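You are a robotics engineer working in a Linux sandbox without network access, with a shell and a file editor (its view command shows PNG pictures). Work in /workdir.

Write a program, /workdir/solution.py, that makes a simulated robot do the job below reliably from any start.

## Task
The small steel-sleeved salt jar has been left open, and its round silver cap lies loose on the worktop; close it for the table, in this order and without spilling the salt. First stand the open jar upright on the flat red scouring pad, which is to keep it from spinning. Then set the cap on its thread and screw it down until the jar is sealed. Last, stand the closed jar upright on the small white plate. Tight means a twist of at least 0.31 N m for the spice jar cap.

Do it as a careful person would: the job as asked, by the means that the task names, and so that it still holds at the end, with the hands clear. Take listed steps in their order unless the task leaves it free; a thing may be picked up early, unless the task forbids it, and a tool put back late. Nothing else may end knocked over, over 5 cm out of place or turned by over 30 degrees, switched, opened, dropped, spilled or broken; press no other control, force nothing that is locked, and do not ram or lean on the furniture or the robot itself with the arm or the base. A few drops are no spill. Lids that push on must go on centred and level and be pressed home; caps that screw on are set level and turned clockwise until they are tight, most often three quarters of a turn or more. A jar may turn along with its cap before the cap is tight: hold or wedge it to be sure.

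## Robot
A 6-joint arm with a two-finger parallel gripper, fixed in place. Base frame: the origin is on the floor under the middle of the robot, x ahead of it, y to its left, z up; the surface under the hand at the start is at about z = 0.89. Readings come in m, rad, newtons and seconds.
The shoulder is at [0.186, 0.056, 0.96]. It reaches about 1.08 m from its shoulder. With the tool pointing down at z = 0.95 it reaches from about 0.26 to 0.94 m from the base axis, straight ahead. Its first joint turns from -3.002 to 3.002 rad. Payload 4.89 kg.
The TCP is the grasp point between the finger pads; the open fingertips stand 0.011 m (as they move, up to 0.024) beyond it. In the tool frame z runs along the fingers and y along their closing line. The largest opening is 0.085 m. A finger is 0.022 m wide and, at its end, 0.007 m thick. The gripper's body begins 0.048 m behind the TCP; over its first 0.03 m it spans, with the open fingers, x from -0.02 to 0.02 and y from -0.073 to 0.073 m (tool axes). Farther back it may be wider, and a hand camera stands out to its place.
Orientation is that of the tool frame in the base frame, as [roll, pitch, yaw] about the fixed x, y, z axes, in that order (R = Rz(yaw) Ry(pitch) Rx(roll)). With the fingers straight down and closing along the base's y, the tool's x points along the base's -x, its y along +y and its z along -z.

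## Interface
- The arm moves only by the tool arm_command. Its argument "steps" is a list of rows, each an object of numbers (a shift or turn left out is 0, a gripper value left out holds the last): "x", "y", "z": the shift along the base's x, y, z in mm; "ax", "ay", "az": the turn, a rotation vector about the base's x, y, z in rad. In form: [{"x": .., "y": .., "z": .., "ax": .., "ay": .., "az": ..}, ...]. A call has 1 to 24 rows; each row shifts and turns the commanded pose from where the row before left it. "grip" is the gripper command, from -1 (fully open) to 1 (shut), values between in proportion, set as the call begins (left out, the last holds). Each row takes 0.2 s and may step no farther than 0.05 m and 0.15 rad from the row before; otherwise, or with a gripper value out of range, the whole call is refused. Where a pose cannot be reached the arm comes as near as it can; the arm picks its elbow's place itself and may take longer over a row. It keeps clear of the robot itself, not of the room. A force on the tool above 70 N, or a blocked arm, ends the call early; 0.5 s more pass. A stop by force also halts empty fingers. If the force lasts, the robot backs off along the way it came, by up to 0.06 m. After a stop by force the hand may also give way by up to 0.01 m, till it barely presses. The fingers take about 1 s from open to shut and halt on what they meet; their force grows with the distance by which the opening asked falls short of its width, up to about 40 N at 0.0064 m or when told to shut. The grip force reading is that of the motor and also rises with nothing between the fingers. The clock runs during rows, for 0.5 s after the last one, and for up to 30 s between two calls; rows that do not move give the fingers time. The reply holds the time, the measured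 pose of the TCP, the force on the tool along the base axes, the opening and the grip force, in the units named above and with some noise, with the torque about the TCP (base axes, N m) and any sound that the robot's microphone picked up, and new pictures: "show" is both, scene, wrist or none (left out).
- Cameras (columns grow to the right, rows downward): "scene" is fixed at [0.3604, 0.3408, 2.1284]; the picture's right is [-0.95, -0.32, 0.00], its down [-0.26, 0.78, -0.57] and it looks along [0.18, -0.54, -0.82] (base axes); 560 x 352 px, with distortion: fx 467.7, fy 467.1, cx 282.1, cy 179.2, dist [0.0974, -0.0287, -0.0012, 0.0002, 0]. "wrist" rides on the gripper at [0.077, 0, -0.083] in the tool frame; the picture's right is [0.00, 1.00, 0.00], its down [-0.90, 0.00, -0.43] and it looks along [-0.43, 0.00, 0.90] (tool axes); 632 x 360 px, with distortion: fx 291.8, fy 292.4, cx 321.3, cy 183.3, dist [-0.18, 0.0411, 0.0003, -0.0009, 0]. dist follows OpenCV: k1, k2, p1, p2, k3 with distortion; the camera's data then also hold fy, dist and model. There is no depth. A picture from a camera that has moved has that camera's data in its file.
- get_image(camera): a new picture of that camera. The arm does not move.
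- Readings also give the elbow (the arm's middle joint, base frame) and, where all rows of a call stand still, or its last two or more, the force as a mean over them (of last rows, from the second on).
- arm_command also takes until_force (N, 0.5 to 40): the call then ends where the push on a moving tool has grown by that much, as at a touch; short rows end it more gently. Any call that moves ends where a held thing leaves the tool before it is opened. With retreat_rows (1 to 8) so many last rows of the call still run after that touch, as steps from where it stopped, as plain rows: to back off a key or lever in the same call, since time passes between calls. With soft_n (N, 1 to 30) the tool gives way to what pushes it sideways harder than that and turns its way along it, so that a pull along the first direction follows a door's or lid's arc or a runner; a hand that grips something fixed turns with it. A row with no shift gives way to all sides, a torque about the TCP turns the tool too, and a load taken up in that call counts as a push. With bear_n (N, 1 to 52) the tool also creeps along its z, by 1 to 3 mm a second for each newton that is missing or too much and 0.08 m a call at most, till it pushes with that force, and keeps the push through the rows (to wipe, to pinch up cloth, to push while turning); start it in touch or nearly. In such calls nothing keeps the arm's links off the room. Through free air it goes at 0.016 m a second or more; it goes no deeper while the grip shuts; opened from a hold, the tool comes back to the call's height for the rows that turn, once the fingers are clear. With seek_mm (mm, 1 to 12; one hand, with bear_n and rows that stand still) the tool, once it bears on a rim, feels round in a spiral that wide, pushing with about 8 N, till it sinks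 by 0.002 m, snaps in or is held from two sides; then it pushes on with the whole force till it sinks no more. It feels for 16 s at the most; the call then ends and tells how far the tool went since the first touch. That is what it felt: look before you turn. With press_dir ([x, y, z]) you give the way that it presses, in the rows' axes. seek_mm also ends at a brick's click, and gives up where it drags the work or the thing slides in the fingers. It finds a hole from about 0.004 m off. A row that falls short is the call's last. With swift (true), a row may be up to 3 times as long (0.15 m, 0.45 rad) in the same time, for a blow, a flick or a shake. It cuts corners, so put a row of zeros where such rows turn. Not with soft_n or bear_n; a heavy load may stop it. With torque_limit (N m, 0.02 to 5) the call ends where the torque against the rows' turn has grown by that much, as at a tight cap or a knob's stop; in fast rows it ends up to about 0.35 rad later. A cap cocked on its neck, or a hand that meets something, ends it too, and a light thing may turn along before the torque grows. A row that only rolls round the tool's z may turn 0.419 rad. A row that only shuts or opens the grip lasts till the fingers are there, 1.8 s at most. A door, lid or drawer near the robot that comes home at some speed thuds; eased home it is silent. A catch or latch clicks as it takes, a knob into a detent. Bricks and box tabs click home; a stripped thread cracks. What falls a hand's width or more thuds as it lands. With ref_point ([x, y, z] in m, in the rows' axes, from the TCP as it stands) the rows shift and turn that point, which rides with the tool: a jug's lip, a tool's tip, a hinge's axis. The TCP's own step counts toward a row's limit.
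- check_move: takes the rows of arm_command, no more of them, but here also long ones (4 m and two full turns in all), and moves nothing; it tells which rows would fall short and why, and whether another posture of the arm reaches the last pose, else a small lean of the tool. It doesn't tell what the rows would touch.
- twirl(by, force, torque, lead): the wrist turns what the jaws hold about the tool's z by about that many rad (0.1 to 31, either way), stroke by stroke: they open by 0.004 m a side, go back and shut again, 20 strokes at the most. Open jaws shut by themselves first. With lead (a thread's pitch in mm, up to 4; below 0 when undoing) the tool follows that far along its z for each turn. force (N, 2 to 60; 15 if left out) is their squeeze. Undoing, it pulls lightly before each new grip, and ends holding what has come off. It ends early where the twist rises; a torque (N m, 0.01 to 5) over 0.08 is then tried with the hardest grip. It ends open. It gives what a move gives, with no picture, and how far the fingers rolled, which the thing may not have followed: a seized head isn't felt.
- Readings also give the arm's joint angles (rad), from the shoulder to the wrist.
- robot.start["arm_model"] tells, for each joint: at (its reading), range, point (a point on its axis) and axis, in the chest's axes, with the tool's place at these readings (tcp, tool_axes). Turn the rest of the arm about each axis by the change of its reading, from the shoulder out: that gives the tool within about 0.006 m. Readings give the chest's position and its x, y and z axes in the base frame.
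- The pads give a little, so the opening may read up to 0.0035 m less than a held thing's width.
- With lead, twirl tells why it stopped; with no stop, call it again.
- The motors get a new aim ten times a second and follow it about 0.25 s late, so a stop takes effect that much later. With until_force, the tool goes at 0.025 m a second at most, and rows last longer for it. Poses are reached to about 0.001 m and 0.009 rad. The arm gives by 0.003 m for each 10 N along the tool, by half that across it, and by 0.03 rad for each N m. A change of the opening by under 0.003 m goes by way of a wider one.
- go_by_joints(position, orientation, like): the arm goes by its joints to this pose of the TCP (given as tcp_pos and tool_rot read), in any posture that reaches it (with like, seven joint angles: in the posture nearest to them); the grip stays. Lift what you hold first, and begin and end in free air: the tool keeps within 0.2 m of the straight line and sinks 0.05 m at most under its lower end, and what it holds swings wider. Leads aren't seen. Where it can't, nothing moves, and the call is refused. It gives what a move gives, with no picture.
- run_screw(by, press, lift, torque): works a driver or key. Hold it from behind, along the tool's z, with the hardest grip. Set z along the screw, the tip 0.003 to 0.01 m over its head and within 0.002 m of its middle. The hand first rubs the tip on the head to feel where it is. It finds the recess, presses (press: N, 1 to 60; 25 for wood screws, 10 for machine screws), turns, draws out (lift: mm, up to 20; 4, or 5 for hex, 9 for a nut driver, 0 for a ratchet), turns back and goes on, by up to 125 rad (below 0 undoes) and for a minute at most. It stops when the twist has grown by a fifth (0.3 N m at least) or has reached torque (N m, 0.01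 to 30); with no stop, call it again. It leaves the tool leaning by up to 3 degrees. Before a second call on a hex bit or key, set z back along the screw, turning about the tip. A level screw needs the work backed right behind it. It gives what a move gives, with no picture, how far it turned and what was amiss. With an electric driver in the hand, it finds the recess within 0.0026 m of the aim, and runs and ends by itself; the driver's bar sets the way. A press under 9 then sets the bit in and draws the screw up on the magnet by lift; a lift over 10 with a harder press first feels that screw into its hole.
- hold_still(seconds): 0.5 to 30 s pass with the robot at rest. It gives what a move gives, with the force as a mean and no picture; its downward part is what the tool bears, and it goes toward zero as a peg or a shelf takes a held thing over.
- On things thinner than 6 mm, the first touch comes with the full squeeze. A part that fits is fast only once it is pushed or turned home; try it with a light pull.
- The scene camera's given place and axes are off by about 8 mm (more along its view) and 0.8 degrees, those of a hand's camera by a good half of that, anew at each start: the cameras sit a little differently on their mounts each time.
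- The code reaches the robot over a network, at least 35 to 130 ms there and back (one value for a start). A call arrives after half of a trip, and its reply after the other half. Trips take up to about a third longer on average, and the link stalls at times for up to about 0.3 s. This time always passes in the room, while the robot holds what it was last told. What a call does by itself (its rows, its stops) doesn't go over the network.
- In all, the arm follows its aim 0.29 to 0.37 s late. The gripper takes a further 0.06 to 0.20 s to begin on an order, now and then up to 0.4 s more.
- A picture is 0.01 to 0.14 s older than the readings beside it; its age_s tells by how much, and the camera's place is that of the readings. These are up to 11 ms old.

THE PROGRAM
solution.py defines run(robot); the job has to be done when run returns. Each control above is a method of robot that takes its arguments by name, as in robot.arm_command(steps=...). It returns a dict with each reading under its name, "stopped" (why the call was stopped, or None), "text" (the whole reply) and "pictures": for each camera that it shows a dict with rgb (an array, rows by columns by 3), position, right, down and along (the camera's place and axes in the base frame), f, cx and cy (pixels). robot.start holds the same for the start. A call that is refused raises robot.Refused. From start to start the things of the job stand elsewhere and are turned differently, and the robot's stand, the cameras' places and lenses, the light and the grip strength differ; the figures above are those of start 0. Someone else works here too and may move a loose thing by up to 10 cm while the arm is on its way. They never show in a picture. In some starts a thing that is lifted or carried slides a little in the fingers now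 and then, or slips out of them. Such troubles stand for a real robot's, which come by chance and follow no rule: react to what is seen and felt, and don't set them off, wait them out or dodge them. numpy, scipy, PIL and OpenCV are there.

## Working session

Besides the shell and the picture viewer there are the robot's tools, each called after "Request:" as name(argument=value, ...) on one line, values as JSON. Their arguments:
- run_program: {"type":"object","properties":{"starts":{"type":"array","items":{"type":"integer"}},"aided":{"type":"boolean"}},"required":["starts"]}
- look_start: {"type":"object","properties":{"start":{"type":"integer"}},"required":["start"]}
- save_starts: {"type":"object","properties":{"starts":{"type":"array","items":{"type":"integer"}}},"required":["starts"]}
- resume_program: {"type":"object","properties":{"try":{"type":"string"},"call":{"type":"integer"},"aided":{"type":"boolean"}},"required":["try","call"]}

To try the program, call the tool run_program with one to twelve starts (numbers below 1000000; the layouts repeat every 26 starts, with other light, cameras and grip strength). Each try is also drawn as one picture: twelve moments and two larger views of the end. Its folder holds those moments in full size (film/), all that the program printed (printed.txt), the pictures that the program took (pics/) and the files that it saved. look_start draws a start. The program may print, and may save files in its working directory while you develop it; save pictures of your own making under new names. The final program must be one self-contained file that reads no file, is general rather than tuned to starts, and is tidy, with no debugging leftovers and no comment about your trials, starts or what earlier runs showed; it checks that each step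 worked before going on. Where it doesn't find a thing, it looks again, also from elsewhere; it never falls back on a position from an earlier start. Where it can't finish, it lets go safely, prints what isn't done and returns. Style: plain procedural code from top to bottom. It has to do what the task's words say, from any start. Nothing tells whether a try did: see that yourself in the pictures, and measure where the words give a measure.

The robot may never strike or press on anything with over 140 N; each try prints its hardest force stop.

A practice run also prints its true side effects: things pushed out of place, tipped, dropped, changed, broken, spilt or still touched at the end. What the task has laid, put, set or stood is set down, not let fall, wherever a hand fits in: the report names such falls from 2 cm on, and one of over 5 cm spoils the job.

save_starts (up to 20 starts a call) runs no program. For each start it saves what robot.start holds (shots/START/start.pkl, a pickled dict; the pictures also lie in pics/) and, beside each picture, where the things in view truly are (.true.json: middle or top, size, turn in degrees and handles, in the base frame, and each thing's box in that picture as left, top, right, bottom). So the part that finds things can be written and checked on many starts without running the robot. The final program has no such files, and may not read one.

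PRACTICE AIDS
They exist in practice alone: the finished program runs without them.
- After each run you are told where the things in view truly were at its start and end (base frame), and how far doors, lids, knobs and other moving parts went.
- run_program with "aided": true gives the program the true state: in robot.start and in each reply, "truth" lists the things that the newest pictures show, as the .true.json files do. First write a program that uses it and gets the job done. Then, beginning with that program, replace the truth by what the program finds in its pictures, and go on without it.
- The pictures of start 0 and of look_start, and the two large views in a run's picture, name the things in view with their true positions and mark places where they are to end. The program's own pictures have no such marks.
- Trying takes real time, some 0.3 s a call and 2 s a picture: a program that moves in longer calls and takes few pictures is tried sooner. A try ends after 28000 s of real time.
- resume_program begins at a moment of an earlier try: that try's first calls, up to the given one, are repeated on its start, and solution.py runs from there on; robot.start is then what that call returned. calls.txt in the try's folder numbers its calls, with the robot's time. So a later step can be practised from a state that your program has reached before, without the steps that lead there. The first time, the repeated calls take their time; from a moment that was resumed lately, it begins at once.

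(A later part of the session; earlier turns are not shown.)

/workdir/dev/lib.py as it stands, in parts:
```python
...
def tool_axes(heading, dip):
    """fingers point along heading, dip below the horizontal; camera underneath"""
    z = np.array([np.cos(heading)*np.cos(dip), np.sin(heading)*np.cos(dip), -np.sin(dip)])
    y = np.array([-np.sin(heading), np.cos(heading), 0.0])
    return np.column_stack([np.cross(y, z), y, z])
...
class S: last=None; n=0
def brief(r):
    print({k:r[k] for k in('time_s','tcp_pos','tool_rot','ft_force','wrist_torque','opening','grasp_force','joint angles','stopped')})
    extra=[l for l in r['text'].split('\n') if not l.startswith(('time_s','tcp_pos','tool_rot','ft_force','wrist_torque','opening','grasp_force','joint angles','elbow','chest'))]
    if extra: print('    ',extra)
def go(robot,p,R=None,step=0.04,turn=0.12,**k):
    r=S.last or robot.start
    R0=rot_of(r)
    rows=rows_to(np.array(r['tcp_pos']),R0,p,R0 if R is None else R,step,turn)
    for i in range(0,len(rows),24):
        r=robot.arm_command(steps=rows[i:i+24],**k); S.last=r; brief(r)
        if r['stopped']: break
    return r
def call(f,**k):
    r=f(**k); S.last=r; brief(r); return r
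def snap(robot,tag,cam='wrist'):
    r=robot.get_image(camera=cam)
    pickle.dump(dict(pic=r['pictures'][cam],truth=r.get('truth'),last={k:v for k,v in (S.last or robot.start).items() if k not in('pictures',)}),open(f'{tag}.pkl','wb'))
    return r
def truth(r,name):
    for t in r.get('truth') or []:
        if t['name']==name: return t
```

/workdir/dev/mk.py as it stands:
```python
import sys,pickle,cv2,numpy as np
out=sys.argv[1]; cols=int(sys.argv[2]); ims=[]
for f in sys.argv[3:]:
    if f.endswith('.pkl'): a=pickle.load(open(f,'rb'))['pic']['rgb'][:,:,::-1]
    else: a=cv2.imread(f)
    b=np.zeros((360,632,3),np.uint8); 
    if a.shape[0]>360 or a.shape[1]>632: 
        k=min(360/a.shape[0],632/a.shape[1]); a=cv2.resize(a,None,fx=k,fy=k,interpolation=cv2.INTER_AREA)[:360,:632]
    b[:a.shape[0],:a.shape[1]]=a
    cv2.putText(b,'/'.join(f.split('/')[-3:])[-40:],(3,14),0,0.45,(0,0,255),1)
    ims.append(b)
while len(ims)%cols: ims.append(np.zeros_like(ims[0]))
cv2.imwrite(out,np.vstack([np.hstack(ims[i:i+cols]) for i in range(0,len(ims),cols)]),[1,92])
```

```bash
cd /workdir; python3 - <<'E'
s=open('dev/lib.py').read()
a=s.index('def brief'); b=s.index('def go(')
s=s[:a]+'''LOG=[]
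def brief(r,tag=''):
    extra=[l for l in r['text'].split('\\n') if not l.startswith(('time_s','tcp_pos','tool_rot','ft_force','wrist_torque','opening','grasp_force','joint angles','elbow','chest','joints allow'))]
    with open('log.txt','a') as f:
        print(tag,*[r[k] for k in('time_s','tcp_pos','tool_rot','ft_force','wrist_torque','opening','grasp_force')],r['joint angles'][6],r['stopped'],extra,file=f)
def note(*a):
    with open('log.txt','a') as f: print(*a,file=f)
def gripv(w): return float(np.clip(1-2*w/0.085,-1,1))
def down(yaw): return tool_axes(yaw,np.pi/2)
'''+s[b:]
s=s.replace("    return r\ndef truth","    for t in r.get('truth') or []:\n        if t['name'] in('rock salt jar','spice jar cap','scouring pad'): note('   T',tag,t['name'],t['centre'],t.get('yaw'),t.get('tilt'),t['foot_top_z'],{k:v for k,v in t.items() if k not in('name','centre','size','yaw','tilt','foot_top_z','box')})\n    return r\ndef truth")
open('dev/lib.py','w').write(s)
E
cat > dev/e2.py <<'E'
def run(robot):
    s=robot.start
    jar=np.array(truth(s,'rock salt jar')['centre']); pad=np.array(truth(s,'scouring pad')['centre']); cap=np.array(truth(s,'spice jar cap')['centre'])
    h=np.radians(-10); dip=np.radians(42)
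    u=np.array([np.cos(h),np.sin(h),0])
    go(robot,[jar[0]-0.25*u[0],jar[1]-0.25*u[1],1.03],tool_axes(h,dip),grip=gripv(0.066))
    go(robot,[jar[0]-0.08*u[0],jar[1]-0.08*u[1],0.975],tool_axes(h,dip))
    snap(robot,'a')
    go(robot,[jar[0],jar[1],0.964],tool_axes(h,dip),step=0.02)
    call(robot.arm_command,steps=[{}],grip=1)
    go(robot,[jar[0],jar[1],0.979],step=0.01)
    go(robot,[jar[0]-0.15*u[0],jar[1]-0.15*u[1],0.995],step=0.02)
    snap(robot,'b')
    h=np.radians(-40); u=np.array([np.cos(h),np.sin(h),0])
    go(robot,[pad[0],pad[1],0.99],tool_axes(h,dip),step=0.02,turn=0.06)
    snap(robot,'c')
    go(robot,[pad[0],pad[1],0.967],step=0.002,until_force=3)
    call(robot.hold_still,seconds=0.5)
    call(robot.arm_command,steps=[{}],grip=-1)
    snap(robot,'d')
    go(robot,[pad[0]-0.07*u[0],pad[1]-0.07*u[1],1.04])
    snap(robot,'e')
    go(robot,[pad[0],pad[1],1.06],down(h))
    snap(robot,'f')
    go(robot,[pad[0],pad[1],1.03],down(h))
    snap(robot,'g')
    go(robot,[pad[0],pad[1],1.06],down(h))
    go(robot,[cap[0],cap[1],1.06],down(h))
    snap(robot,'h')
    go(robot,[cap[0],cap[1],0.97],down(h))
    snap(robot,'i')
    go(robot,[cap[0],cap[1],0.92],down(h),grip=gripv(0.066))
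    go(robot,[cap[0],cap[1],0.914],down(h))
    snap(robot,'j')
    call(robot.arm_command,steps=[{}],grip=1)
    snap(robot,'k')
    go(robot,[cap[0],cap[1],1.05],down(h))
    snap(robot,'l')
    go(robot,[pad[0],pad[1],1.05],down(h))
    snap(robot,'m')
    go(robot,[pad[0],pad[1],1.032],down(h))
    snap(robot,'n')
    go(robot,[pad[0],pad[1],1.005],down(h),step=0.002,until_force=3)
    snap(robot,'o'); snap(robot,'os','scene')
E
cat dev/lib.py dev/e2.py > solution.py
```

```text
(no output)
```

Request:
run_program(starts=[1], aided=true)

```text
start 1: the program ran to its end; ended at 41 s after 39 calls; force stops 0; side effects: shaker/cap is still touched; picture: runs/005_start1/film.png
truly, at the start (base frame, m): rock salt jar middle [0.907, -0.091, 0.938], turned 92.0 degrees; scouring pad middle [0.598, -0.296, 0.895], turned 175.0 degrees; side plate middle [0.414, -0.532, 0.9], turned -15.0 degrees; wide turner middle [0.796, -0.244, 1.32], turned -38.0 degrees; narrow turner middle [0.794, -0.199, 1.327], turned -38.0 degrees; wooden spatula middle [0.795, -0.295, 1.285], turned -38.0 degrees; palm scrubber middle [0.786, -0.332, 1.36], turned -150.0 degrees; serving spoon middle [0.796, -0.151, 1.323], turned -38.0 degrees; spice jar cap middle [0.54, -0.13, 0.897], turned -90.0 degrees; ladle middle [0.793, -0.114, 1.326], turned -38.0 degrees; palm scrubber middle [0.804, -0.363, 1.352], turned -150.0 degrees; cotton glove middle [0.785, -0.434, 1.342], its own corners [[0.731, -0.384, 1.339], [0.747, -0.415, 1.267], [0.822, -0.476, 1.265], [0.811, -0.447, 1.436]], 22% lying open
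truly, at the end (base frame, m): rock salt jar middle [0.598, -0.296, 0.946], turned 64.0 degrees; scouring pad middle [0.599, -0.298, 0.894], turned 175.0 degrees; side plate middle [0.414, -0.532, 0.9], turned -15.0 degrees; spice jar cap middle [0.598, -0.296, 1.005], turned -91.0 degrees; wooden spatula middle [0.795, -0.295, 1.285], turned -38.0 degrees; wide turner middle [0.796, -0.244, 1.32], turned -38.0 degrees; sesame mill head middle [0.94, -0.307, 1.053], turned to -0.0 degrees (shut 0.0, open 360.0); pepper mill head middle [0.94, -0.238, 1.053], turned to 0.0 degrees (shut 0.0, open 360.0); sesame mill middle [0.94, -0.307, 0.959], turned -90.0 degrees; pepper mill middle [0.94, -0.238, 0.959], turned -90.0 degrees; spice jar cap middle [0.933, -0.183, 0.994], turned -90.0 degrees; narrow turner middle [0.794, -0.199, 1.327], turned -38.0 degrees; peppercorn jar middle [0.933, -0.183, 0.938], turned -90.0 degrees; palm scrubber middle [0.786, -0.332, 1.36], turned -150.0 degrees; mug middle [0.63, 0.07, 0.937], turned 110.0 degrees; palm scrubber middle [0.804, -0.363, 1.352], turned -150.0 degrees
truly, parts that move: pepper mill head turns from 0 (shut) to 360 (open) degrees: 0 at the start, 0 to 0 on the way, 0 at the end; sesame mill head turns from 0 (shut) to 360 (open) degrees: -0 at the start, -0 to -0 on the way, -0 at the end
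```

```bash
cd /workdir/runs/005_start1; grep -v "0.933, -0.183" log.txt | cut -c1-260 | tr -d "[],'" | sed 's/rock salt //; s/spice jar //; s/scouring //' | grep -v " pad " ; python3 ../../dev/mk.py ../../dev/z.jpg 3 a.pkl c.pkl e.pkl f.pkl g.pkl h.pkl i.pkl j.pkl k.pkl m.pkl n.pkl o.pkl
```

```text
 2.7 0.6615 -0.048 1.0305 3.141 0.834 2.965 -0.1 -1.0 0.8 -0.05 -0.01 -0.01 0.0664 0.0 -0.124 None 
 4.4 0.8277 -0.0769 0.9738 -3.14 0.836 2.969 0.2 -0.2 0.2 0.04 -0.01 0.0 0.0664 0.0 -0.089 None 
   T a jar 0.907 -0.091 0.938 92.0 0 0.89 0.986 {}
   T a cap 0.54 -0.13 0.897 -90.0 0 0.89 0.905 {}
 6.1 0.9076 -0.0907 0.963 -3.14 0.838 2.969 0.1 -0.5 0.2 0.01 0.0 -0.02 0.0664 0.0 -0.077 None 
 8.2 0.9078 -0.091 0.9634 -3.138 0.839 2.969 -0.2 0.4 0.3 -0.01 0.02 0.02 0.0465 41.3 -0.079 None mean force: 0.11 0.15 0.1
 9.2 0.9072 -0.0906 0.9799 -3.138 0.839 2.969 -0.6 -0.3 -1.3 -0.03 0.01 0.01 0.0465 41.5 -0.077 None 
 11.5 0.7585 -0.0664 0.9944 -3.138 0.843 2.969 -0.4 0.8 -1.8 -0.02 -0.01 0.02 0.0465 40.7 -0.101 None 
   T b jar 0.757 -0.066 0.969 94.0 0 0.921 1.017 {}
   T b cap 0.54 -0.13 0.897 -90.0 0 0.89 0.905 {}
 15.3 0.5974 -0.2953 0.9904 3.141 0.841 2.445 0.1 0.1 -2.5 0.02 0.02 -0.01 0.0465 41.0 -0.026 None 
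   T c jar 0.597 -0.294 0.965 64.0 1 0.917 1.014 {}
   T c cap 0.54 -0.13 0.897 -90.0 0 0.89 0.905 {}
 18.3 0.5978 -0.2957 0.9721 3.142 0.839 2.447 -0.3 -0.5 -1.6 -0.02 0.01 -0.03 0.0465 41.3 -0.026 stopped in row 12: the force on the tool changed by as much as was asked; the commanded pose now lies on the rows line as far along as the tool g
 19.4 0.5979 -0.2958 0.9725 -3.141 0.841 2.447 0.0 0.0 -1.0 -0.02 0.02 0.01 0.0465 41.3 -0.026 None mean force: -0.1 0.31 -1.16
 20.9 0.5978 -0.2958 0.9725 3.129 0.838 2.437 -0.1 0.0 -0.5 -0.01 -0.02 -0.04 0.0854 0.0 -0.023 None mean force: 0.09 0.04 -0.34
   T d jar 0.597 -0.294 0.947 65.0 0 0.899 0.995 {}
   T d cap 0.54 -0.13 0.897 -90.0 0 0.89 0.905 {}
 22.3 0.5444 -0.2508 1.0402 3.128 0.84 2.436 0.5 0.2 1.0 0.0 0.05 0.04 0.0854 0.1 -0.028 None 
   T e jar 0.597 -0.294 0.947 65.0 0 0.899 0.995 {}
   T e cap 0.54 -0.13 0.897 -90.0 0 0.89 0.905 {}
 24.6 0.5976 -0.2955 1.0599 -3.135 0.0 2.445 -0.5 0.5 0.4 0.02 0.01 -0.02 0.0854 0.0 -0.024 None 
   T f jar 0.597 -0.294 0.947 65.0 0 0.899 0.995 {}
   T f cap 0.54 -0.13 0.897 -90.0 0 0.89 0.905 {}
 25.6 0.5982 -0.2969 1.03 3.14 -0.003 2.445 -0.2 -0.8 -0.6 -0.02 0.01 -0.01 0.0854 0.0 -0.028 None 
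   T g jar 0.597 -0.294 0.947 65.0 0 0.899 0.995 {}
   T g cap 0.54 -0.13 0.897 -90.0 0 0.89 0.905 {}
 26.5 0.5982 -0.2968 1.0601 3.14 0.0 2.446 -0.2 -0.2 0.1 -0.01 -0.01 -0.03 0.0854 0.0 -0.028 None 
 28.2 0.5399 -0.1273 1.0591 -3.141 0.003 2.445 0.7 -0.1 0.5 0.01 0.0 0.01 0.0854 0.2 0.164 None 
   T h jar 0.597 -0.294 0.947 65.0 0 0.899 0.995 {}
   T h cap 0.54 -0.13 0.897 -90.0 0 0.89 0.905 {}
 29.7 0.5407 -0.1313 0.9713 -3.141 0.002 2.437 -0.1 0.4 0.3 -0.01 -0.01 0.01 0.0854 0.2 0.168 None 
   T i jar 0.597 -0.294 0.947 65.0 0 0.899 0.995 {}
   T i cap 0.54 -0.13 0.897 -90.0 0 0.89 0.905 {}
 30.9 0.5394 -0.1293 0.9199 -3.138 -0.005 2.445 -1.3 0.6 -0.6 0.0 0.0 0.05 0.0663 0.0 0.161 None 
 31.8 0.5404 -0.1297 0.9148 3.141 0.003 2.445 -0.2 0.2 0.4 -0.01 -0.03 -0.01 0.0663 0.1 0.161 None 
   T j jar 0.597 -0.294 0.947 65.0 0 0.899 0.995 {}
   T j cap 0.54 -0.13 0.897 -90.0 0 0.89 0.905 {}
 33.9 0.5403 -0.1304 0.9143 3.136 0.002 2.445 -0.1 -0.5 0.4 -0.01 -0.01 -0.01 0.05 40.8 0.157 None mean force: 0.01 0.18 0.09
   T k jar 0.597 -0.294 0.947 65.0 0 0.899 0.995 {}
   T k cap 0.54 -0.13 0.898 -90.0 0 0.89 0.905 {}
 35.5 0.5399 -0.1297 1.0498 -3.139 0.0 2.445 0.2 0.3 0.3 -0.03 0.04 -0.01 0.05 41.0 0.162 None 
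   T l jar 0.597 -0.294 0.947 65.0 0 0.899 0.995 {}
   T l cap 0.54 -0.13 1.033 -90.0 0 1.025 1.041 {}
 37.4 0.5978 -0.2962 1.0486 -3.138 0.002 2.444 0.4 0.1 -0.2 -0.04 -0.01 0.02 0.05 41.0 -0.024 None 
   T m jar 0.597 -0.294 0.947 65.0 0 0.899 0.995 {}
   T m cap 0.598 -0.296 1.032 -90.0 0 1.024 1.04 {}
 38.4 0.5977 -0.2964 1.0315 3.136 -0.002 2.445 -0.3 0.0 -0.4 0.0 -0.03 -0.02 0.05 40.3 -0.028 None 
   T n jar 0.597 -0.294 0.947 65.0 0 0.899 0.995 {}
   T n cap 0.598 -0.296 1.015 -90.0 0 1.007 1.022 {}
 40.7 0.5985 -0.2967 1.0216 3.138 0.0 2.436 -0.1 -0.1 0.4 -0.01 0.02 -0.02 0.05 41.1 -0.019 stopped in row 8: the force on the tool changed by as much as was asked; the commanded pose now lies on the rows line as far along as the tool got "s
   T o jar 0.598 -0.296 0.946 64.0 0 0.898 0.995 {}
   T o cap 0.598 -0.296 1.005 -91.0 0 0.997 1.013 {}
   T os jar 0.598 -0.296 0.946 64.0 0 0.898 0.995 {}
   T os cap 0.598 -0.296 1.005 -91.0 0 0.997 1.013 {}
```

View /workdir/dev/z.jpg

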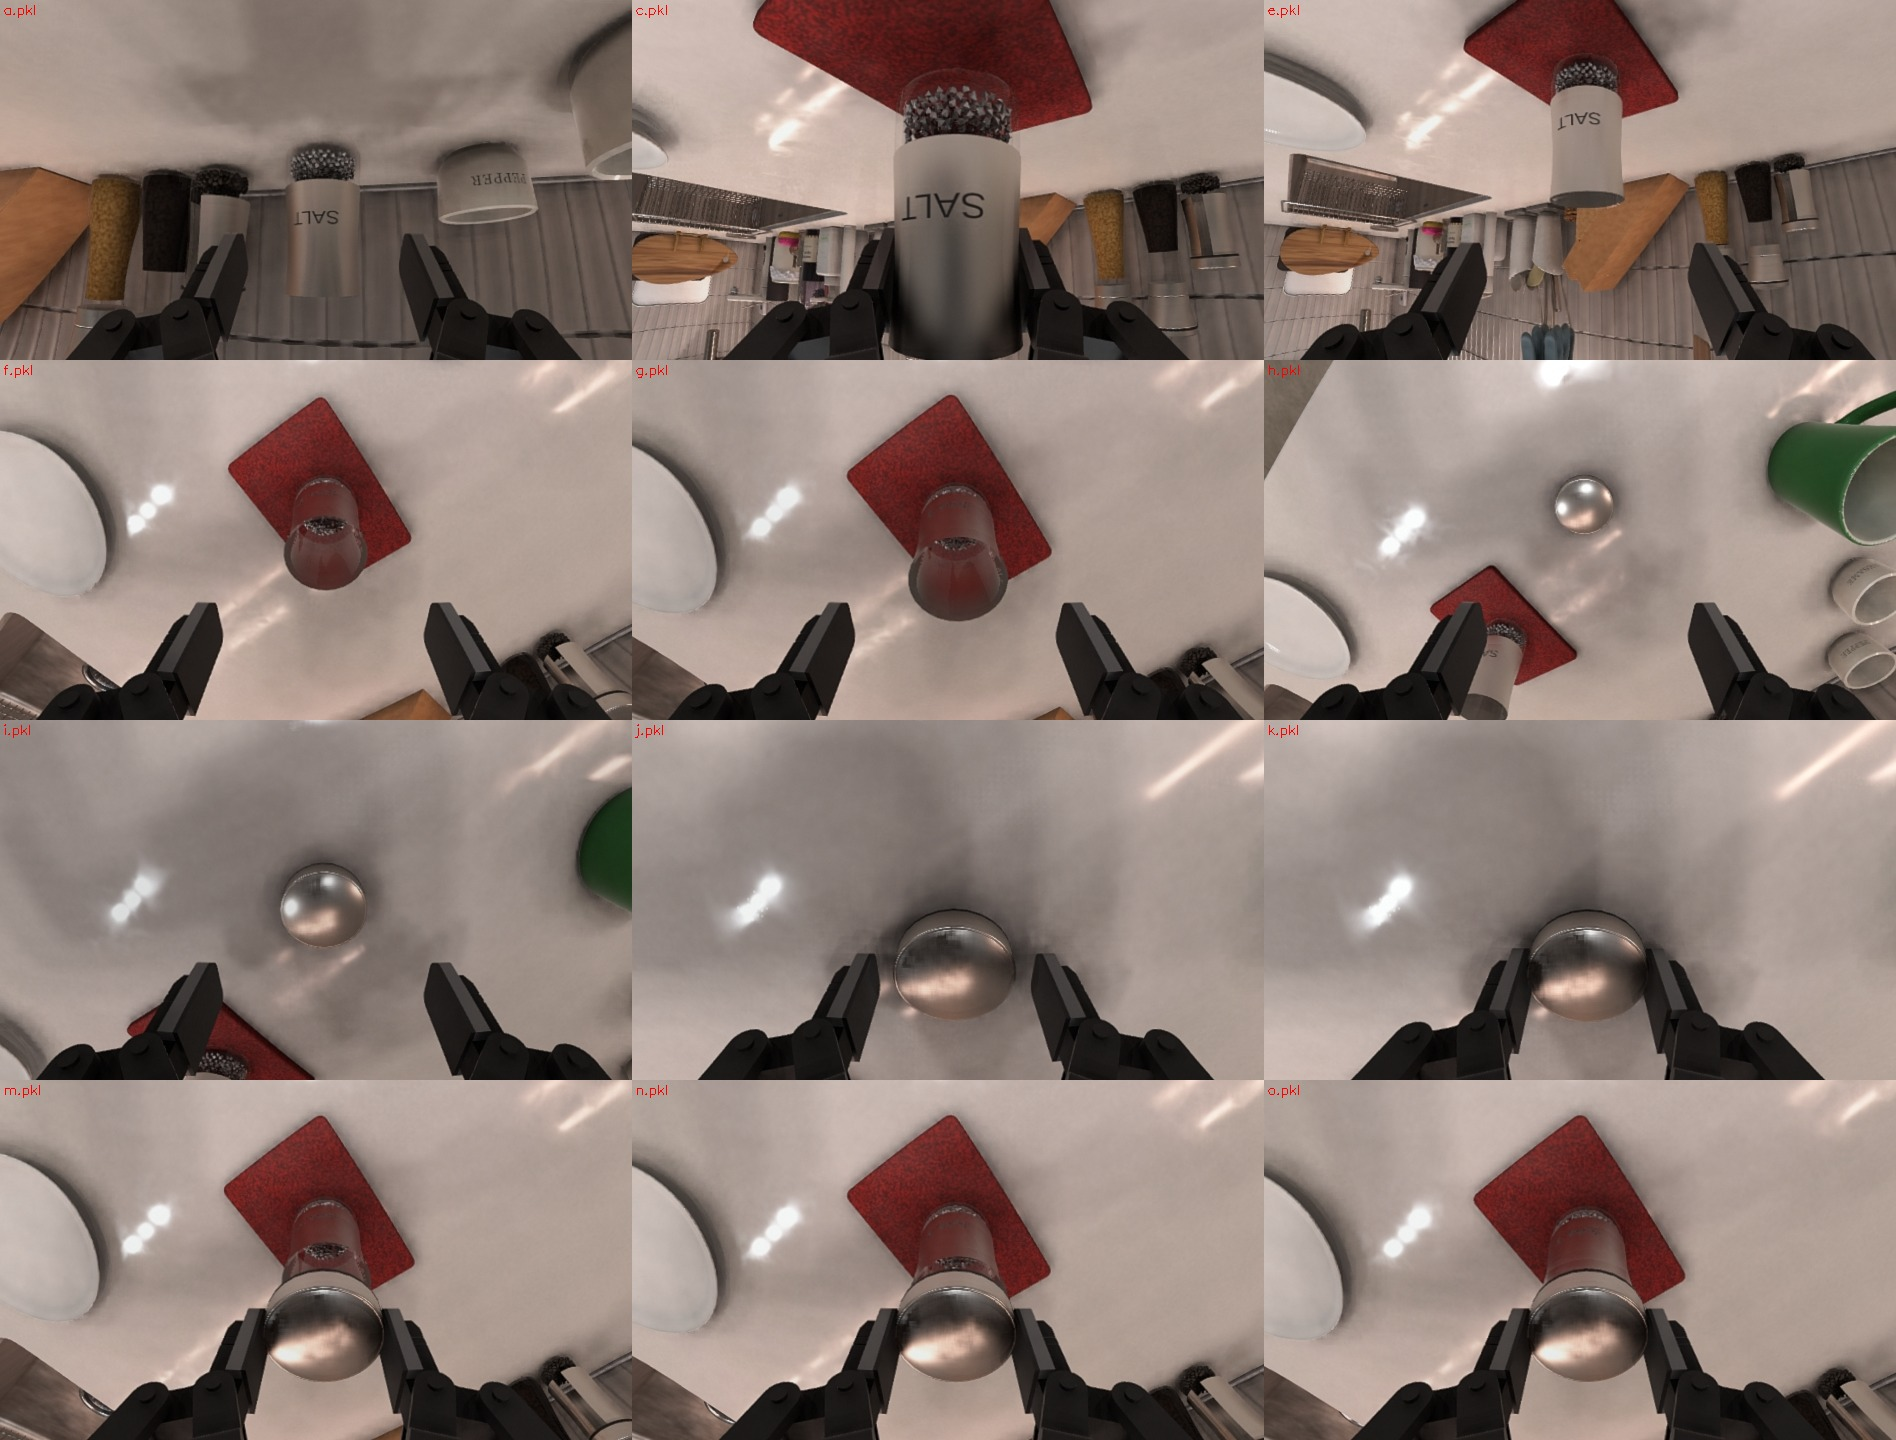

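```bash
cd /workdir; tail -8 runs/005_start1/calls.txt | cut -c1-200; tail -6 runs/005_start1/log.txt | grep stopped | cut -c130-
cat > dev/e3.py <<'E'
def run(robot):
    s=robot.start; brief(s)
    r=call(robot.arm_command,steps=[{}]*3,bear_n=10,seek_mm=4)
    snap(robot,'a')
    for k in range(3):
        r=call(robot.arm_command,steps=[{'az':-0.2}]*4,bear_n=30,torque_limit=0.4)
        snap(robot,f'b{k}')
        if r['stopped']: break
    call(robot.arm_command,steps=[{}],grip=gripv(0.064))
    snap(robot,'c')
    call(robot.arm_command,steps=[{'az':0.4}]*9)
    call(robot.arm_command,steps=[{}],grip=1)
    for k in range(7):
        r=call(robot.arm_command,steps=[{'az':-0.15}]*5,bear_n=30,torque_limit=0.4)
        snap(robot,f'd{k}')
        if r['stopped']: break
E
cat dev/lib.py dev/e3.py > solution.py
```

```text
32 35.6 s get_image
33 37.4 s arm_command
34 37.5 s get_image
35 38.4 s arm_command
36 38.5 s get_image
37 40.7 s arm_command
38 40.9 s get_image
39 41.0 s get_image
```

Request:
resume_program(try="runs/005_start1", call=37, aided=true)

```text
start 1: the program ran to its end; ended at 83 s after 26 calls; force stops 0; side effects: shaker/cap is still touched; picture: runs/006_start1/film.png
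truly, at the start (base frame, m): rock salt jar middle [0.907, -0.091, 0.938], turned 92.0 degrees; scouring pad middle [0.598, -0.296, 0.895], turned 175.0 degrees; side plate middle [0.414, -0.532, 0.9], turned -15.0 degrees; wide turner middle [0.796, -0.244, 1.32], turned -38.0 degrees; narrow turner middle [0.794, -0.199, 1.327], turned -38.0 degrees; wooden spatula middle [0.795, -0.295, 1.285], turned -38.0 degrees; palm scrubber middle [0.786, -0.332, 1.36], turned -150.0 degrees; serving spoon middle [0.796, -0.151, 1.323], turned -38.0 degrees; spice jar cap middle [0.54, -0.13, 0.897], turned -90.0 degrees; ladle middle [0.793, -0.114, 1.326], turned -38.0 degrees; palm scrubber middle [0.804, -0.363, 1.352], turned -150.0 degrees; cotton glove middle [0.785, -0.434, 1.342], its own corners [[0.731, -0.384, 1.339], [0.747, -0.415, 1.267], [0.822, -0.476, 1.265], [0.811, -0.447, 1.436]], 22% lying open
truly, at the end (base frame, m): rock salt jar middle [0.598, -0.299, 0.945], turned -63.0 degrees; scouring pad middle [0.6, -0.299, 0.893], turned 173.0 degrees; side plate middle [0.414, -0.532, 0.9], turned -15.0 degrees; spice jar cap middle [0.598, -0.3, 1.001], turned -113.0 degrees; wooden spatula middle [0.795, -0.295, 1.285], turned -38.0 degrees; sesame mill middle [0.94, -0.307, 0.959], turned -90.0 degrees; sesame mill head middle [0.94, -0.307, 1.053], turned to -0.0 degrees (shut 0.0, open 360.0); pepper mill middle [0.94, -0.238, 0.959], turned -90.0 degrees; pepper mill head middle [0.94, -0.238, 1.053], turned to 0.0 degrees (shut 0.0, open 360.0); wide turner middle [0.796, -0.244, 1.32], turned -38.0 degrees; spice jar cap middle [0.933, -0.183, 0.994], turned -90.0 degrees; peppercorn jar middle [0.933, -0.183, 0.938], turned -90.0 degrees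; mug middle [0.63, 0.07, 0.937], turned 110.0 degrees; narrow turner middle [0.794, -0.199, 1.327], turned -38.0 degrees; palm scrubber middle [0.786, -0.332, 1.36], turned -150.0 degrees; slotted wooden block middle [0.93, -0.475, 0.985], turned -90.0 degrees
truly, parts that move: pepper mill head turns from 0 (shut) to 360 (open) degrees: 0 at the start, 0 to 0 on the way, 0 at the end; sesame mill head turns from 0 (shut) to 360 (open) degrees: -0 at the start, -0 to -0 on the way, -0 at the end
```

```bash
cd /workdir; cat > dev/lg.sh <<'E'
grep -v "0.933, -0.183" $1/log.txt | tr -d "[],'" | sed 's/rock salt //; s/spice jar //; s/scouring //; s/{}//; s/ None / /; s/the commanded pose now lies on the rows. line as far along as the tool got//' | cut -c1-${2:-420}
E
sh dev/lg.sh runs/006_start1
```

```text
 40.7 0.5987 -0.2969 1.0218 3.138 0.0 2.436 0.0 -1.2 1.1 -0.07 0.01 0.0 0.05 41.0 -0.019 stopped in row 8: the force on the tool changed by as much as was asked; the commanded pose now lies on the rows line as far along as the tool got "stopped in row 8: the force on the tool changed by as much as was asked; the commanded pose now lies on the rows line as far along as the tool got"
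 58.1 0.599 -0.2974 1.0206 3.138 0.0 2.428 0.0 1.7 8.7 0.06 0.06 -0.06 0.05 41.7 -0.01 mean force: 0.01 0.16 7.71 the tool went since the first touch: 0.0005 -0.0008 -0.0006
   T a jar 0.599 -0.297 0.945 65.0 0 0.897 0.993 
   T a pad 0.599 -0.298 0.894 175.0 0 0.889 0.898 
   T a cap 0.599 -0.297 1.004 -91.0 0 0.996 1.011 
 59.7 0.5992 -0.2979 1.0199 3.14 0.004 1.642 -1.3 2.3 28.5 -0.05 0.24 0.05 0.05 41.2 0.777 
   T b0 jar 0.599 -0.298 0.945 64.0 0 0.897 0.993 
   T b0 pad 0.599 -0.298 0.893 175.0 0 0.889 0.898 
   T b0 cap 0.599 -0.298 1.003 -136.0 0 0.996 1.011 
 61.5 0.5989 -0.298 1.0193 3.133 -0.002 0.839 2.1 0.9 28.8 0.17 0.23 0.02 0.05 41.6 1.578 
   T b1 jar 0.599 -0.298 0.945 64.0 0 0.897 0.993 
   T b1 pad 0.599 -0.298 0.893 175.0 0 0.889 0.898 
   T b1 cap 0.599 -0.298 1.003 178.0 0 0.995 1.01 
 63.0 0.5991 -0.2982 1.0188 3.135 -0.006 0.043 -0.4 1.3 28.5 0.15 0.06 -0.01 0.05 41.0 2.374 
   T b2 jar 0.6 -0.298 0.945 63.0 0 0.897 0.993 
   T b2 pad 0.599 -0.298 0.893 175.0 0 0.889 0.898 
   T b2 cap 0.6 -0.298 1.002 132.0 0 0.995 1.01 
 65.7 0.5996 -0.2988 1.0194 3.135 -0.006 0.043 0.1 -0.9 0.5 0.01 -0.01 -0.02 0.0648 0.1 2.374 mean force: 0.15 -0.09 0.44
   T c jar 0.6 -0.299 0.947 63.0 0 0.899 0.995 
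   T c pad 0.6 -0.299 0.894 175.0 0 0.89 0.899 
   T c cap 0.6 -0.299 1.004 132.0 0 0.997 1.012 
 68.3 0.5988 -0.2985 1.0046 3.138 0.002 -2.642 -0.8 -0.2 0.1 -0.02 0.03 -0.01 0.0648 0.0 -1.225 
 70.3 0.5989 -0.2985 1.0048 3.138 0.0 -2.646 0.9 -0.6 0.8 0.02 0.03 0.0 0.0494 41.1 -1.222 mean force: 0.14 -0.14 0.2
 72.0 0.5989 -0.2985 1.0023 3.14 0.005 2.892 -0.1 0.9 27.5 0.16 0.03 0.01 0.0494 40.6 -0.478 
   T d0 jar 0.6 -0.299 0.945 61.0 0 0.897 0.993 
   T d0 pad 0.6 -0.299 0.893 175.0 0 0.889 0.898 
   T d0 cap 0.6 -0.299 1.002 89.0 0 0.994 1.009 
 73.7 0.5994 -0.2984 1.0018 3.138 0.007 2.142 -0.2 1.3 29.0 0.14 0.1 0.04 0.0494 41.3 0.276 
   T d1 jar 0.6 -0.299 0.945 61.0 0 0.897 0.993 
   T d1 pad 0.6 -0.299 0.893 175.0 0 0.889 0.898 
   T d1 cap 0.6 -0.299 1.001 46.0 0 0.994 1.009 
 75.5 0.5996 -0.2994 1.0014 3.136 0.009 1.4 -0.2 -1.6 28.8 0.01 0.13 0.24 0.0494 41.0 1.018 
   T d2 jar 0.599 -0.3 0.945 53.0 0 0.897 0.993 
   T d2 pad 0.6 -0.299 0.893 174.0 0 0.889 0.898 
   T d2 cap 0.599 -0.3 1.001 4.0 0 0.993 1.008 
 77.2 0.5985 -0.2996 1.0014 3.133 0.003 0.651 -2.6 -1.1 28.4 0.08 0.36 0.17 0.0494 40.9 1.766 
   T d3 jar 0.598 -0.3 0.945 11.0 0 0.897 0.993 
   T d3 pad 0.6 -0.299 0.893 174.0 0 0.889 0.898 
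   T d3 cap 0.598 -0.3 1.001 -39.0 0 0.993 1.008 
 80.2 0.5994 -0.2994 1.0013 3.133 -0.009 -0.099 -1.6 -1.3 30.4 0.02 0.26 0.22 0.0494 41.6 2.517 
   T d4 jar 0.599 -0.299 0.945 -31.0 0 0.897 0.993 
   T d4 pad 0.6 -0.299 0.893 174.0 0 0.889 0.898 
   T d4 cap 0.599 -0.299 1.001 -82.0 0 0.993 1.008 
 81.8 0.599 -0.2997 1.0013 3.135 -0.01 -0.637 0.3 -2.1 28.6 -0.09 0.12 0.18 0.0494 40.9 3.054 out of reach approached as far as the arm can: row 4 (row 4: joint 6 at its end (1 is at the shoulder); short by 0.0 m and 0.052 rad)
   T d5 jar 0.598 -0.299 0.945 -62.0 0 0.897 0.993 
   T d5 pad 0.6 -0.299 0.893 173.0 0 0.889 0.898 
   T d5 cap 0.598 -0.299 1.001 -113.0 0 0.993 1.008 
 82.7 0.5985 -0.2999 1.0012 3.136 -0.011 -0.648 1.1 0.3 28.7 -0.01 0.13 0.04 0.0494 41.0 3.063 out of reach approached as far as the arm can: row 1 (row 1: joint 6 at its end (1 is at the shoulder); short by 0.0 m and 0.14 rad)
   T d6 jar 0.598 -0.299 0.945 -63.0 0 0.897 0.993 
   T d6 pad 0.6 -0.299 0.893 173.0 0 0.889 0.898 
   T d6 cap 0.598 -0.3 1.001 -113.0 0 0.993 1.008 
```

```bash
cd /workdir; tail -27 runs/006_start1/calls.txt | tr '\n' ';'
cat > dev/e4.py <<'E'
def mean_t(robot,n=4):
    T=[robot.get_image(camera='scene') for i in range(0)]
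def run(robot):
    s=robot.start; brief(s)
    for bear,tl in((30,0.2),(30,0.26),(30,0.32),(52,0.3),(52,0.36),(52,0.42),(52,0.5)):
        note('== bear',bear,'limit',tl)
        call(robot.arm_command,steps=[{}]*2+[{'az':0.2}]*2,grip=gripv(0.064),bear_n=bear)
        call(robot.arm_command,steps=[{}]*6,grip=1,bear_n=bear)
        r=call(robot.arm_command,steps=[{'az':-0.04}]*12,bear_n=bear,torque_limit=tl)
        snap(robot,f'd{bear}_{tl}')
E
cat dev/lib.py dev/e4.py > solution.py
```

```text
37 40.7 s arm_command;38 58.1 s arm_command;39 58.2 s get_image;40 59.7 s arm_command;41 59.8 s get_image;42 61.5 s arm_command;43 61.5 s get_image;44 63.0 s arm_command;45 63.1 s get_image;46 65.7 s arm_command;47 65.8 s get_image;48 68.3 s arm_command;49 70.3 s arm_command;50 72.0 s arm_command;51 72.0 s get_image;52 73.7 s arm_command;53 73.8 s get_image;54 75.5 s arm_command;55 75.6 s get_image;56 77.2 s arm_command;57 77.3 s get_image;58 80.2 s arm_command;59 80.3 s get_image;60 81.8 s arm_command;61 81.9 s get_image;62 82.7 s arm_command;63 82.8 s get_image;
```

Request:
resume_program(try="runs/006_start1", call=54, aided=true)

```text
start 1: the program ran to its end; ended at 121 s after 28 calls; force stops 2, the hardest at 70 N; side effects: shaker is still touched; shaker/cap is still touched; picture: runs/007_start1/film.png
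truly, at the start (base frame, m): rock salt jar middle [0.907, -0.091, 0.938], turned 92.0 degrees; scouring pad middle [0.598, -0.296, 0.895], turned 175.0 degrees; side plate middle [0.414, -0.532, 0.9], turned -15.0 degrees; wide turner middle [0.796, -0.244, 1.32], turned -38.0 degrees; narrow turner middle [0.794, -0.199, 1.327], turned -38.0 degrees; wooden spatula middle [0.795, -0.295, 1.285], turned -38.0 degrees; palm scrubber middle [0.786, -0.332, 1.36], turned -150.0 degrees; serving spoon middle [0.796, -0.151, 1.323], turned -38.0 degrees; spice jar cap middle [0.54, -0.13, 0.897], turned -90.0 degrees; ladle middle [0.793, -0.114, 1.326], turned -38.0 degrees; palm scrubber middle [0.804, -0.363, 1.352], turned -150.0 degrees; cotton glove middle [0.785, -0.434, 1.342], its own corners [[0.731, -0.384, 1.339], [0.747, -0.415, 1.267], [0.822, -0.476, 1.265], [0.811, -0.447, 1.436]], 22% lying open
truly, at the end (base frame, m): rock salt jar middle [0.618, -0.313, 0.941], turned 91.0 degrees; scouring pad middle [0.611, -0.309, 0.891], turned 175.0 degrees; side plate middle [0.414, -0.532, 0.9], turned -15.0 degrees; spice jar cap middle [0.618, -0.313, 0.997], turned 53.0 degrees; sesame mill middle [0.94, -0.307, 0.959], turned -90.0 degrees; pepper mill middle [0.94, -0.238, 0.959], turned -90.0 degrees; sesame mill head middle [0.94, -0.307, 1.053], turned to -0.0 degrees (shut 0.0, open 360.0); peppercorn jar middle [0.933, -0.183, 0.938], turned -90.0 degrees; spice jar cap middle [0.933, -0.183, 0.994], turned -90.0 degrees; pepper mill head middle [0.94, -0.238, 1.053], turned to 0.0 degrees (shut 0.0, open 360.0); wooden spatula middle [0.795, -0.295, 1.285], turned -38.0 degrees; slotted wooden block middle [0.93, -0.475, 0.985], turned -90.0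 degrees; wide turner middle [0.796, -0.244, 1.32], turned -38.0 degrees; narrow turner middle [0.794, -0.199, 1.327], turned -38.0 degrees; palm scrubber middle [0.786, -0.332, 1.36], turned -150.0 degrees; palm scrubber middle [0.804, -0.363, 1.352], turned -150.0 degrees
truly, parts that move: sesame mill head turns from 0 (shut) to 360 (open) degrees: -0 at the start, -0 to -0 on the way, -0 at the end; pepper mill head turns from 0 (shut) to 360 (open) degrees: 0 at the start, 0 to 0 on the way, 0 at the end
```

```bash
cd /workdir; sed -i 's/| cut/| sed '"'"'s\/".*\/\/; s\/\\(stopped in.\\{60\\}\\).*\/\\1\/'"'"' | cut/' dev/lg.sh; sh dev/lg.sh runs/007_start1 260
```

```text
 75.5 0.5995 -0.2996 1.0016 3.136 0.009 1.4 -0.2 -2.8 29.5 -0.01 0.15 0.22 0.0496 40.7 1.018 
== bear 30 limit 0.2
 77.3 0.5985 -0.2982 0.9697 3.138 -0.002 1.789 0.0 -0.2 0.7 0.04 0.0 0.0 0.0639 0.6 0.627 
 80.4 0.5992 -0.2987 0.9641 3.135 0.0 1.789 -0.6 1.7 29.8 0.14 0.13 0.01 0.0625 35.8 0.625 mean force: -1.21 1.13 29.25
 81.4 0.6002 -0.2991 0.9665 3.135 0.002 1.78 1.7 -0.5 5.7 0.02 -0.03 0.0 0.0625 36.1 0.635 stopped in row 2: the torque grew by the amount asked; the commanded p
   T d30_0.2 jar 0.601 -0.301 0.944 52.0 0 0.896 0.992 
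   T d30_0.2 pad 0.601 -0.299 0.893 174.0 0 0.888 0.897 
   T d30_0.2 cap 0.6 -0.301 1.0 3.0 0 0.992 1.007 
== bear 30 limit 0.26
 83.0 0.6012 -0.2994 0.9591 3.137 0.005 2.173 0.3 0.7 21.6 0.07 0.04 -0.07 0.0694 24.5 0.244 
 84.8 0.6012 -0.3003 0.9587 3.136 0.011 2.185 0.5 1.7 30.0 0.15 0.19 0.05 0.0694 34.0 0.232 mean force: -0.61 1.22 28.94
 85.8 0.6022 -0.3007 0.9609 3.138 0.009 2.168 -1.0 -0.5 6.3 0.05 0.07 -0.05 0.0694 34.3 0.25 stopped in row 3: the torque grew by the amount asked; the commanded p
   T d30_0.26 jar 0.603 -0.302 0.944 74.0 0 0.896 0.992 
   T d30_0.26 pad 0.601 -0.3 0.893 175.0 0 0.888 0.897 
   T d30_0.26 cap 0.603 -0.302 1.0 25.0 0 0.992 1.007 
== bear 30 limit 0.32
 88.0 0.6036 -0.301 0.9589 3.138 0.018 2.565 2.2 0.9 30.4 0.12 0.01 -0.17 0.0694 18.9 -0.148 
 90.1 0.6032 -0.3014 0.959 3.14 0.016 2.569 0.0 1.0 29.4 0.13 0.08 0.0 0.0694 34.0 -0.154 mean force: 0.97 0.71 29.99
 91.2 0.604 -0.3018 0.9608 -3.141 0.017 2.538 -0.9 -0.4 5.4 0.02 0.08 -0.02 0.0694 33.4 -0.12 stopped in row 3: the torque grew by the amount asked; the commanded p
   T d30_0.32 jar 0.605 -0.303 0.944 95.0 0 0.895 0.992 
   T d30_0.32 pad 0.602 -0.301 0.893 175.0 0 0.888 0.897 
   T d30_0.32 cap 0.605 -0.302 1.0 46.0 0 0.992 1.007 
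== bear 52 limit 0.3
 94.1 0.6057 -0.304 0.9571 -3.133 0.037 2.939 -1.3 1.9 49.8 0.07 0.03 -0.03 0.0713 33.7 -0.525 
 96.0 0.6057 -0.3039 0.957 -3.131 0.038 2.939 -0.1 -1.2 51.2 0.01 -0.01 0.01 0.0713 33.5 -0.525 mean force: -0.04 -0.23 51.43
 97.0 0.606 -0.3045 0.9591 -3.133 0.04 2.925 -1.2 0.6 8.6 0.06 0.13 -0.08 0.0713 34.1 -0.511 stopped in row 3: the torque grew by the amount asked; the commanded p
   T d52_0.3 jar 0.606 -0.304 0.943 99.0 0 0.895 0.991 
   T d52_0.3 pad 0.603 -0.302 0.892 176.0 0 0.888 0.897 
   T d52_0.3 cap 0.606 -0.304 0.999 67.0 0 0.992 1.007 
== bear 52 limit 0.36
 99.4 0.6087 -0.3065 0.9592 -3.127 0.053 3.073 -1.2 1.5 7.5 0.12 0.01 -0.02 0.0713 34.0 -0.663 stopped in row 4: the force on the tool passed its limit at 70 N (the 
 102.1 0.6107 -0.3077 0.957 -3.124 0.059 3.074 -3.1 1.4 51.4 0.4 0.35 0.0 0.0717 33.3 -0.663 mean force: -4.42 2.95 50.46 stops so far: 1 the hardest at 70 N
 103.7 0.6119 -0.3089 0.9591 -3.126 0.063 2.943 -1.9 -0.2 9.2 0.13 0.14 -0.02 0.0717 33.7 -0.531 stopped in row 5: the torque grew by the amount asked; the commanded p
   T d52_0.36 jar 0.611 -0.308 0.943 100.0 0 0.895 0.991 
   T d52_0.36 pad 0.606 -0.305 0.892 176.0 0 0.888 0.897 
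   T d52_0.36 cap 0.611 -0.308 0.999 68.0 0 0.992 1.007 
== bear 52 limit 0.42
 106.1 0.6145 -0.3104 0.9569 -3.117 0.073 -2.946 -1.2 3.8 50.5 0.4 0.25 -0.14 0.0719 34.6 -0.932 stops so far: 1 the hardest at 70 N
 108.0 0.6148 -0.3109 0.9569 -3.116 0.073 -2.939 -0.4 1.0 53.6 0.39 0.28 0.01 0.0719 34.3 -0.939 mean force: -1.23 1.52 51.82 stops so far: 1 the hardest at 70 N
 112.2 0.6148 -0.3114 0.9567 -3.117 0.075 2.871 -1.0 -1.1 52.1 0.16 0.41 0.19 0.0719 33.9 -0.457 stops so far: 1 the hardest at 70 N
   T d52_0.42 jar 0.614 -0.311 0.941 97.0 0 0.893 0.989 
   T d52_0.42 pad 0.608 -0.307 0.891 175.0 0 0.887 0.896 
   T d52_0.42 cap 0.614 -0.31 0.997 64.0 0 0.99 1.005 
== bear 52 limit 0.5
 113.9 0.6157 -0.312 0.9589 -3.117 0.068 -3.136 0.1 1.8 9.3 0.08 0.13 0.01 0.0719 34.7 -0.737 stopped in row 4: the force on the tool passed its limit at 70 N (the 
 116.6 0.6175 -0.3131 0.9565 -3.112 0.07 -3.136 -3.3 2.3 52.6 0.39 0.55 0.0 0.0719 34.2 -0.735 mean force: -4.49 2.88 50.98 stops so far: 2 the hardest at 70 N
 120.9 0.619 -0.3142 0.9568 -3.11 0.075 2.677 -1.9 -1.8 50.9 0.31 0.35 0.15 0.0719 34.3 -0.253 stops so far: 2 the hardest at 70 N
   T d52_0.5 jar 0.618 -0.313 0.941 91.0 0 0.893 0.989 
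   T d52_0.5 pad 0.611 -0.309 0.891 175.0 0 0.887 0.896 
   T d52_0.5 cap 0.618 -0.313 0.997 53.0 0 0.99 1.005 
```

```bash
cd /workdir; cat > dev/e5.py <<'E'
def jc(robot,tag):
    r=robot.get_image(camera='scene'); out=[]
    for t in r['truth']:
        if t['name'] in('rock salt jar','spice jar cap') and t['centre'][0]<0.8: out+=[t['name'][-3:],t['centre'],t['yaw'],t['tilt']]
    note('   T',tag,*out)
    return np.array(truth(r,'rock salt jar')['centre'])
def run(robot):
    s=robot.start; brief(s); R=down(np.radians(-40))
    for off in((0.002,0),(0,0.003),(-0.004,0),(0,-0.0055),(0.007,0)):
        note('== off',off)
        j=jc(robot,'0')
        for k in range(2): go(robot,[j[0]+off[0],j[1]+off[1],1.03],R)
        call(robot.arm_command,steps=[{'z':-1.5}]*12,until_force=3)
        call(robot.arm_command,steps=[{}]*3,bear_n=8)
        jc(robot,'set')
        call(robot.arm_command,steps=[{'az':-0.2}]*9,bear_n=8,torque_limit=0.3)
        jc(robot,'turned')
        call(robot.arm_command,steps=[{'z':2}]*5)
        jc(robot,'lifted')
        call(robot.arm_command,steps=[{'z':-1.5}]*10,until_force=3)
        call(robot.arm_command,steps=[{'az':0.2}]*11,bear_n=5)
        call(robot.arm_command,steps=[{'z':3}]*5)
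        jc(robot,'undone')
E
cat dev/lib.py dev/e5.py > solution.py
```

```text
(no output)
```

Request:
resume_program(try="runs/005_start1", call=35, aided=true)

```text
start 1: the program ran to its end; ended at 123 s after 70 calls; force stops 0; side effects: shaker/cap is still touched; picture: runs/008_start1/film.png
truly, at the start (base frame, m): rock salt jar middle [0.907, -0.091, 0.938], turned 92.0 degrees; scouring pad middle [0.598, -0.296, 0.895], turned 175.0 degrees; side plate middle [0.414, -0.532, 0.9], turned -15.0 degrees; wide turner middle [0.796, -0.244, 1.32], turned -38.0 degrees; narrow turner middle [0.794, -0.199, 1.327], turned -38.0 degrees; wooden spatula middle [0.795, -0.295, 1.285], turned -38.0 degrees; palm scrubber middle [0.786, -0.332, 1.36], turned -150.0 degrees; serving spoon middle [0.796, -0.151, 1.323], turned -38.0 degrees; spice jar cap middle [0.54, -0.13, 0.897], turned -90.0 degrees; ladle middle [0.793, -0.114, 1.326], turned -38.0 degrees; palm scrubber middle [0.804, -0.363, 1.352], turned -150.0 degrees; cotton glove middle [0.785, -0.434, 1.342], its own corners [[0.731, -0.384, 1.339], [0.747, -0.415, 1.267], [0.822, -0.476, 1.265], [0.811, -0.447, 1.436]], 22% lying open
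truly, at the end (base frame, m): rock salt jar middle [0.6, -0.296, 0.958], turned -29.0 degrees; scouring pad middle [0.6, -0.297, 0.895], turned 175.0 degrees; side plate middle [0.414, -0.532, 0.9], turned -15.0 degrees; spice jar cap middle [0.599, -0.296, 1.014], turned -68.0 degrees; wooden spatula middle [0.795, -0.295, 1.285], turned -38.0 degrees; wide turner middle [0.796, -0.244, 1.32], turned -38.0 degrees; sesame mill head middle [0.94, -0.307, 1.053], turned to -0.0 degrees (shut 0.0, open 360.0); pepper mill head middle [0.94, -0.238, 1.053], turned to 0.0 degrees (shut 0.0, open 360.0); narrow turner middle [0.794, -0.199, 1.327], turned -38.0 degrees; sesame mill middle [0.94, -0.307, 0.959], turned -90.0 degrees; spice jar cap middle [0.933, -0.183, 0.994], turned -90.0 degrees; pepper mill middle [0.94, -0.238, 0.959], turned -90.0 degrees; palm scrubber middle [0.786, -0.332, 1.36], turned -150.0 degrees; peppercorn jar middle [0.933, -0.183, 0.938], turned -90.0 degrees; palm scrubber middle [0.804, -0.363, 1.352], turned -150.0 degrees; serving spoon middle [0.796, -0.151, 1.323], turned -38.0 degrees
truly, parts that move: pepper mill head turns from 0 (shut) to 360 (open) degrees: 0 at the start, 0 to 0 on the way, 0 at the end; sesame mill head turns from 0 (shut) to 360 (open) degrees: -0 at the start, -0 to -0 on the way, -0 at the end
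```

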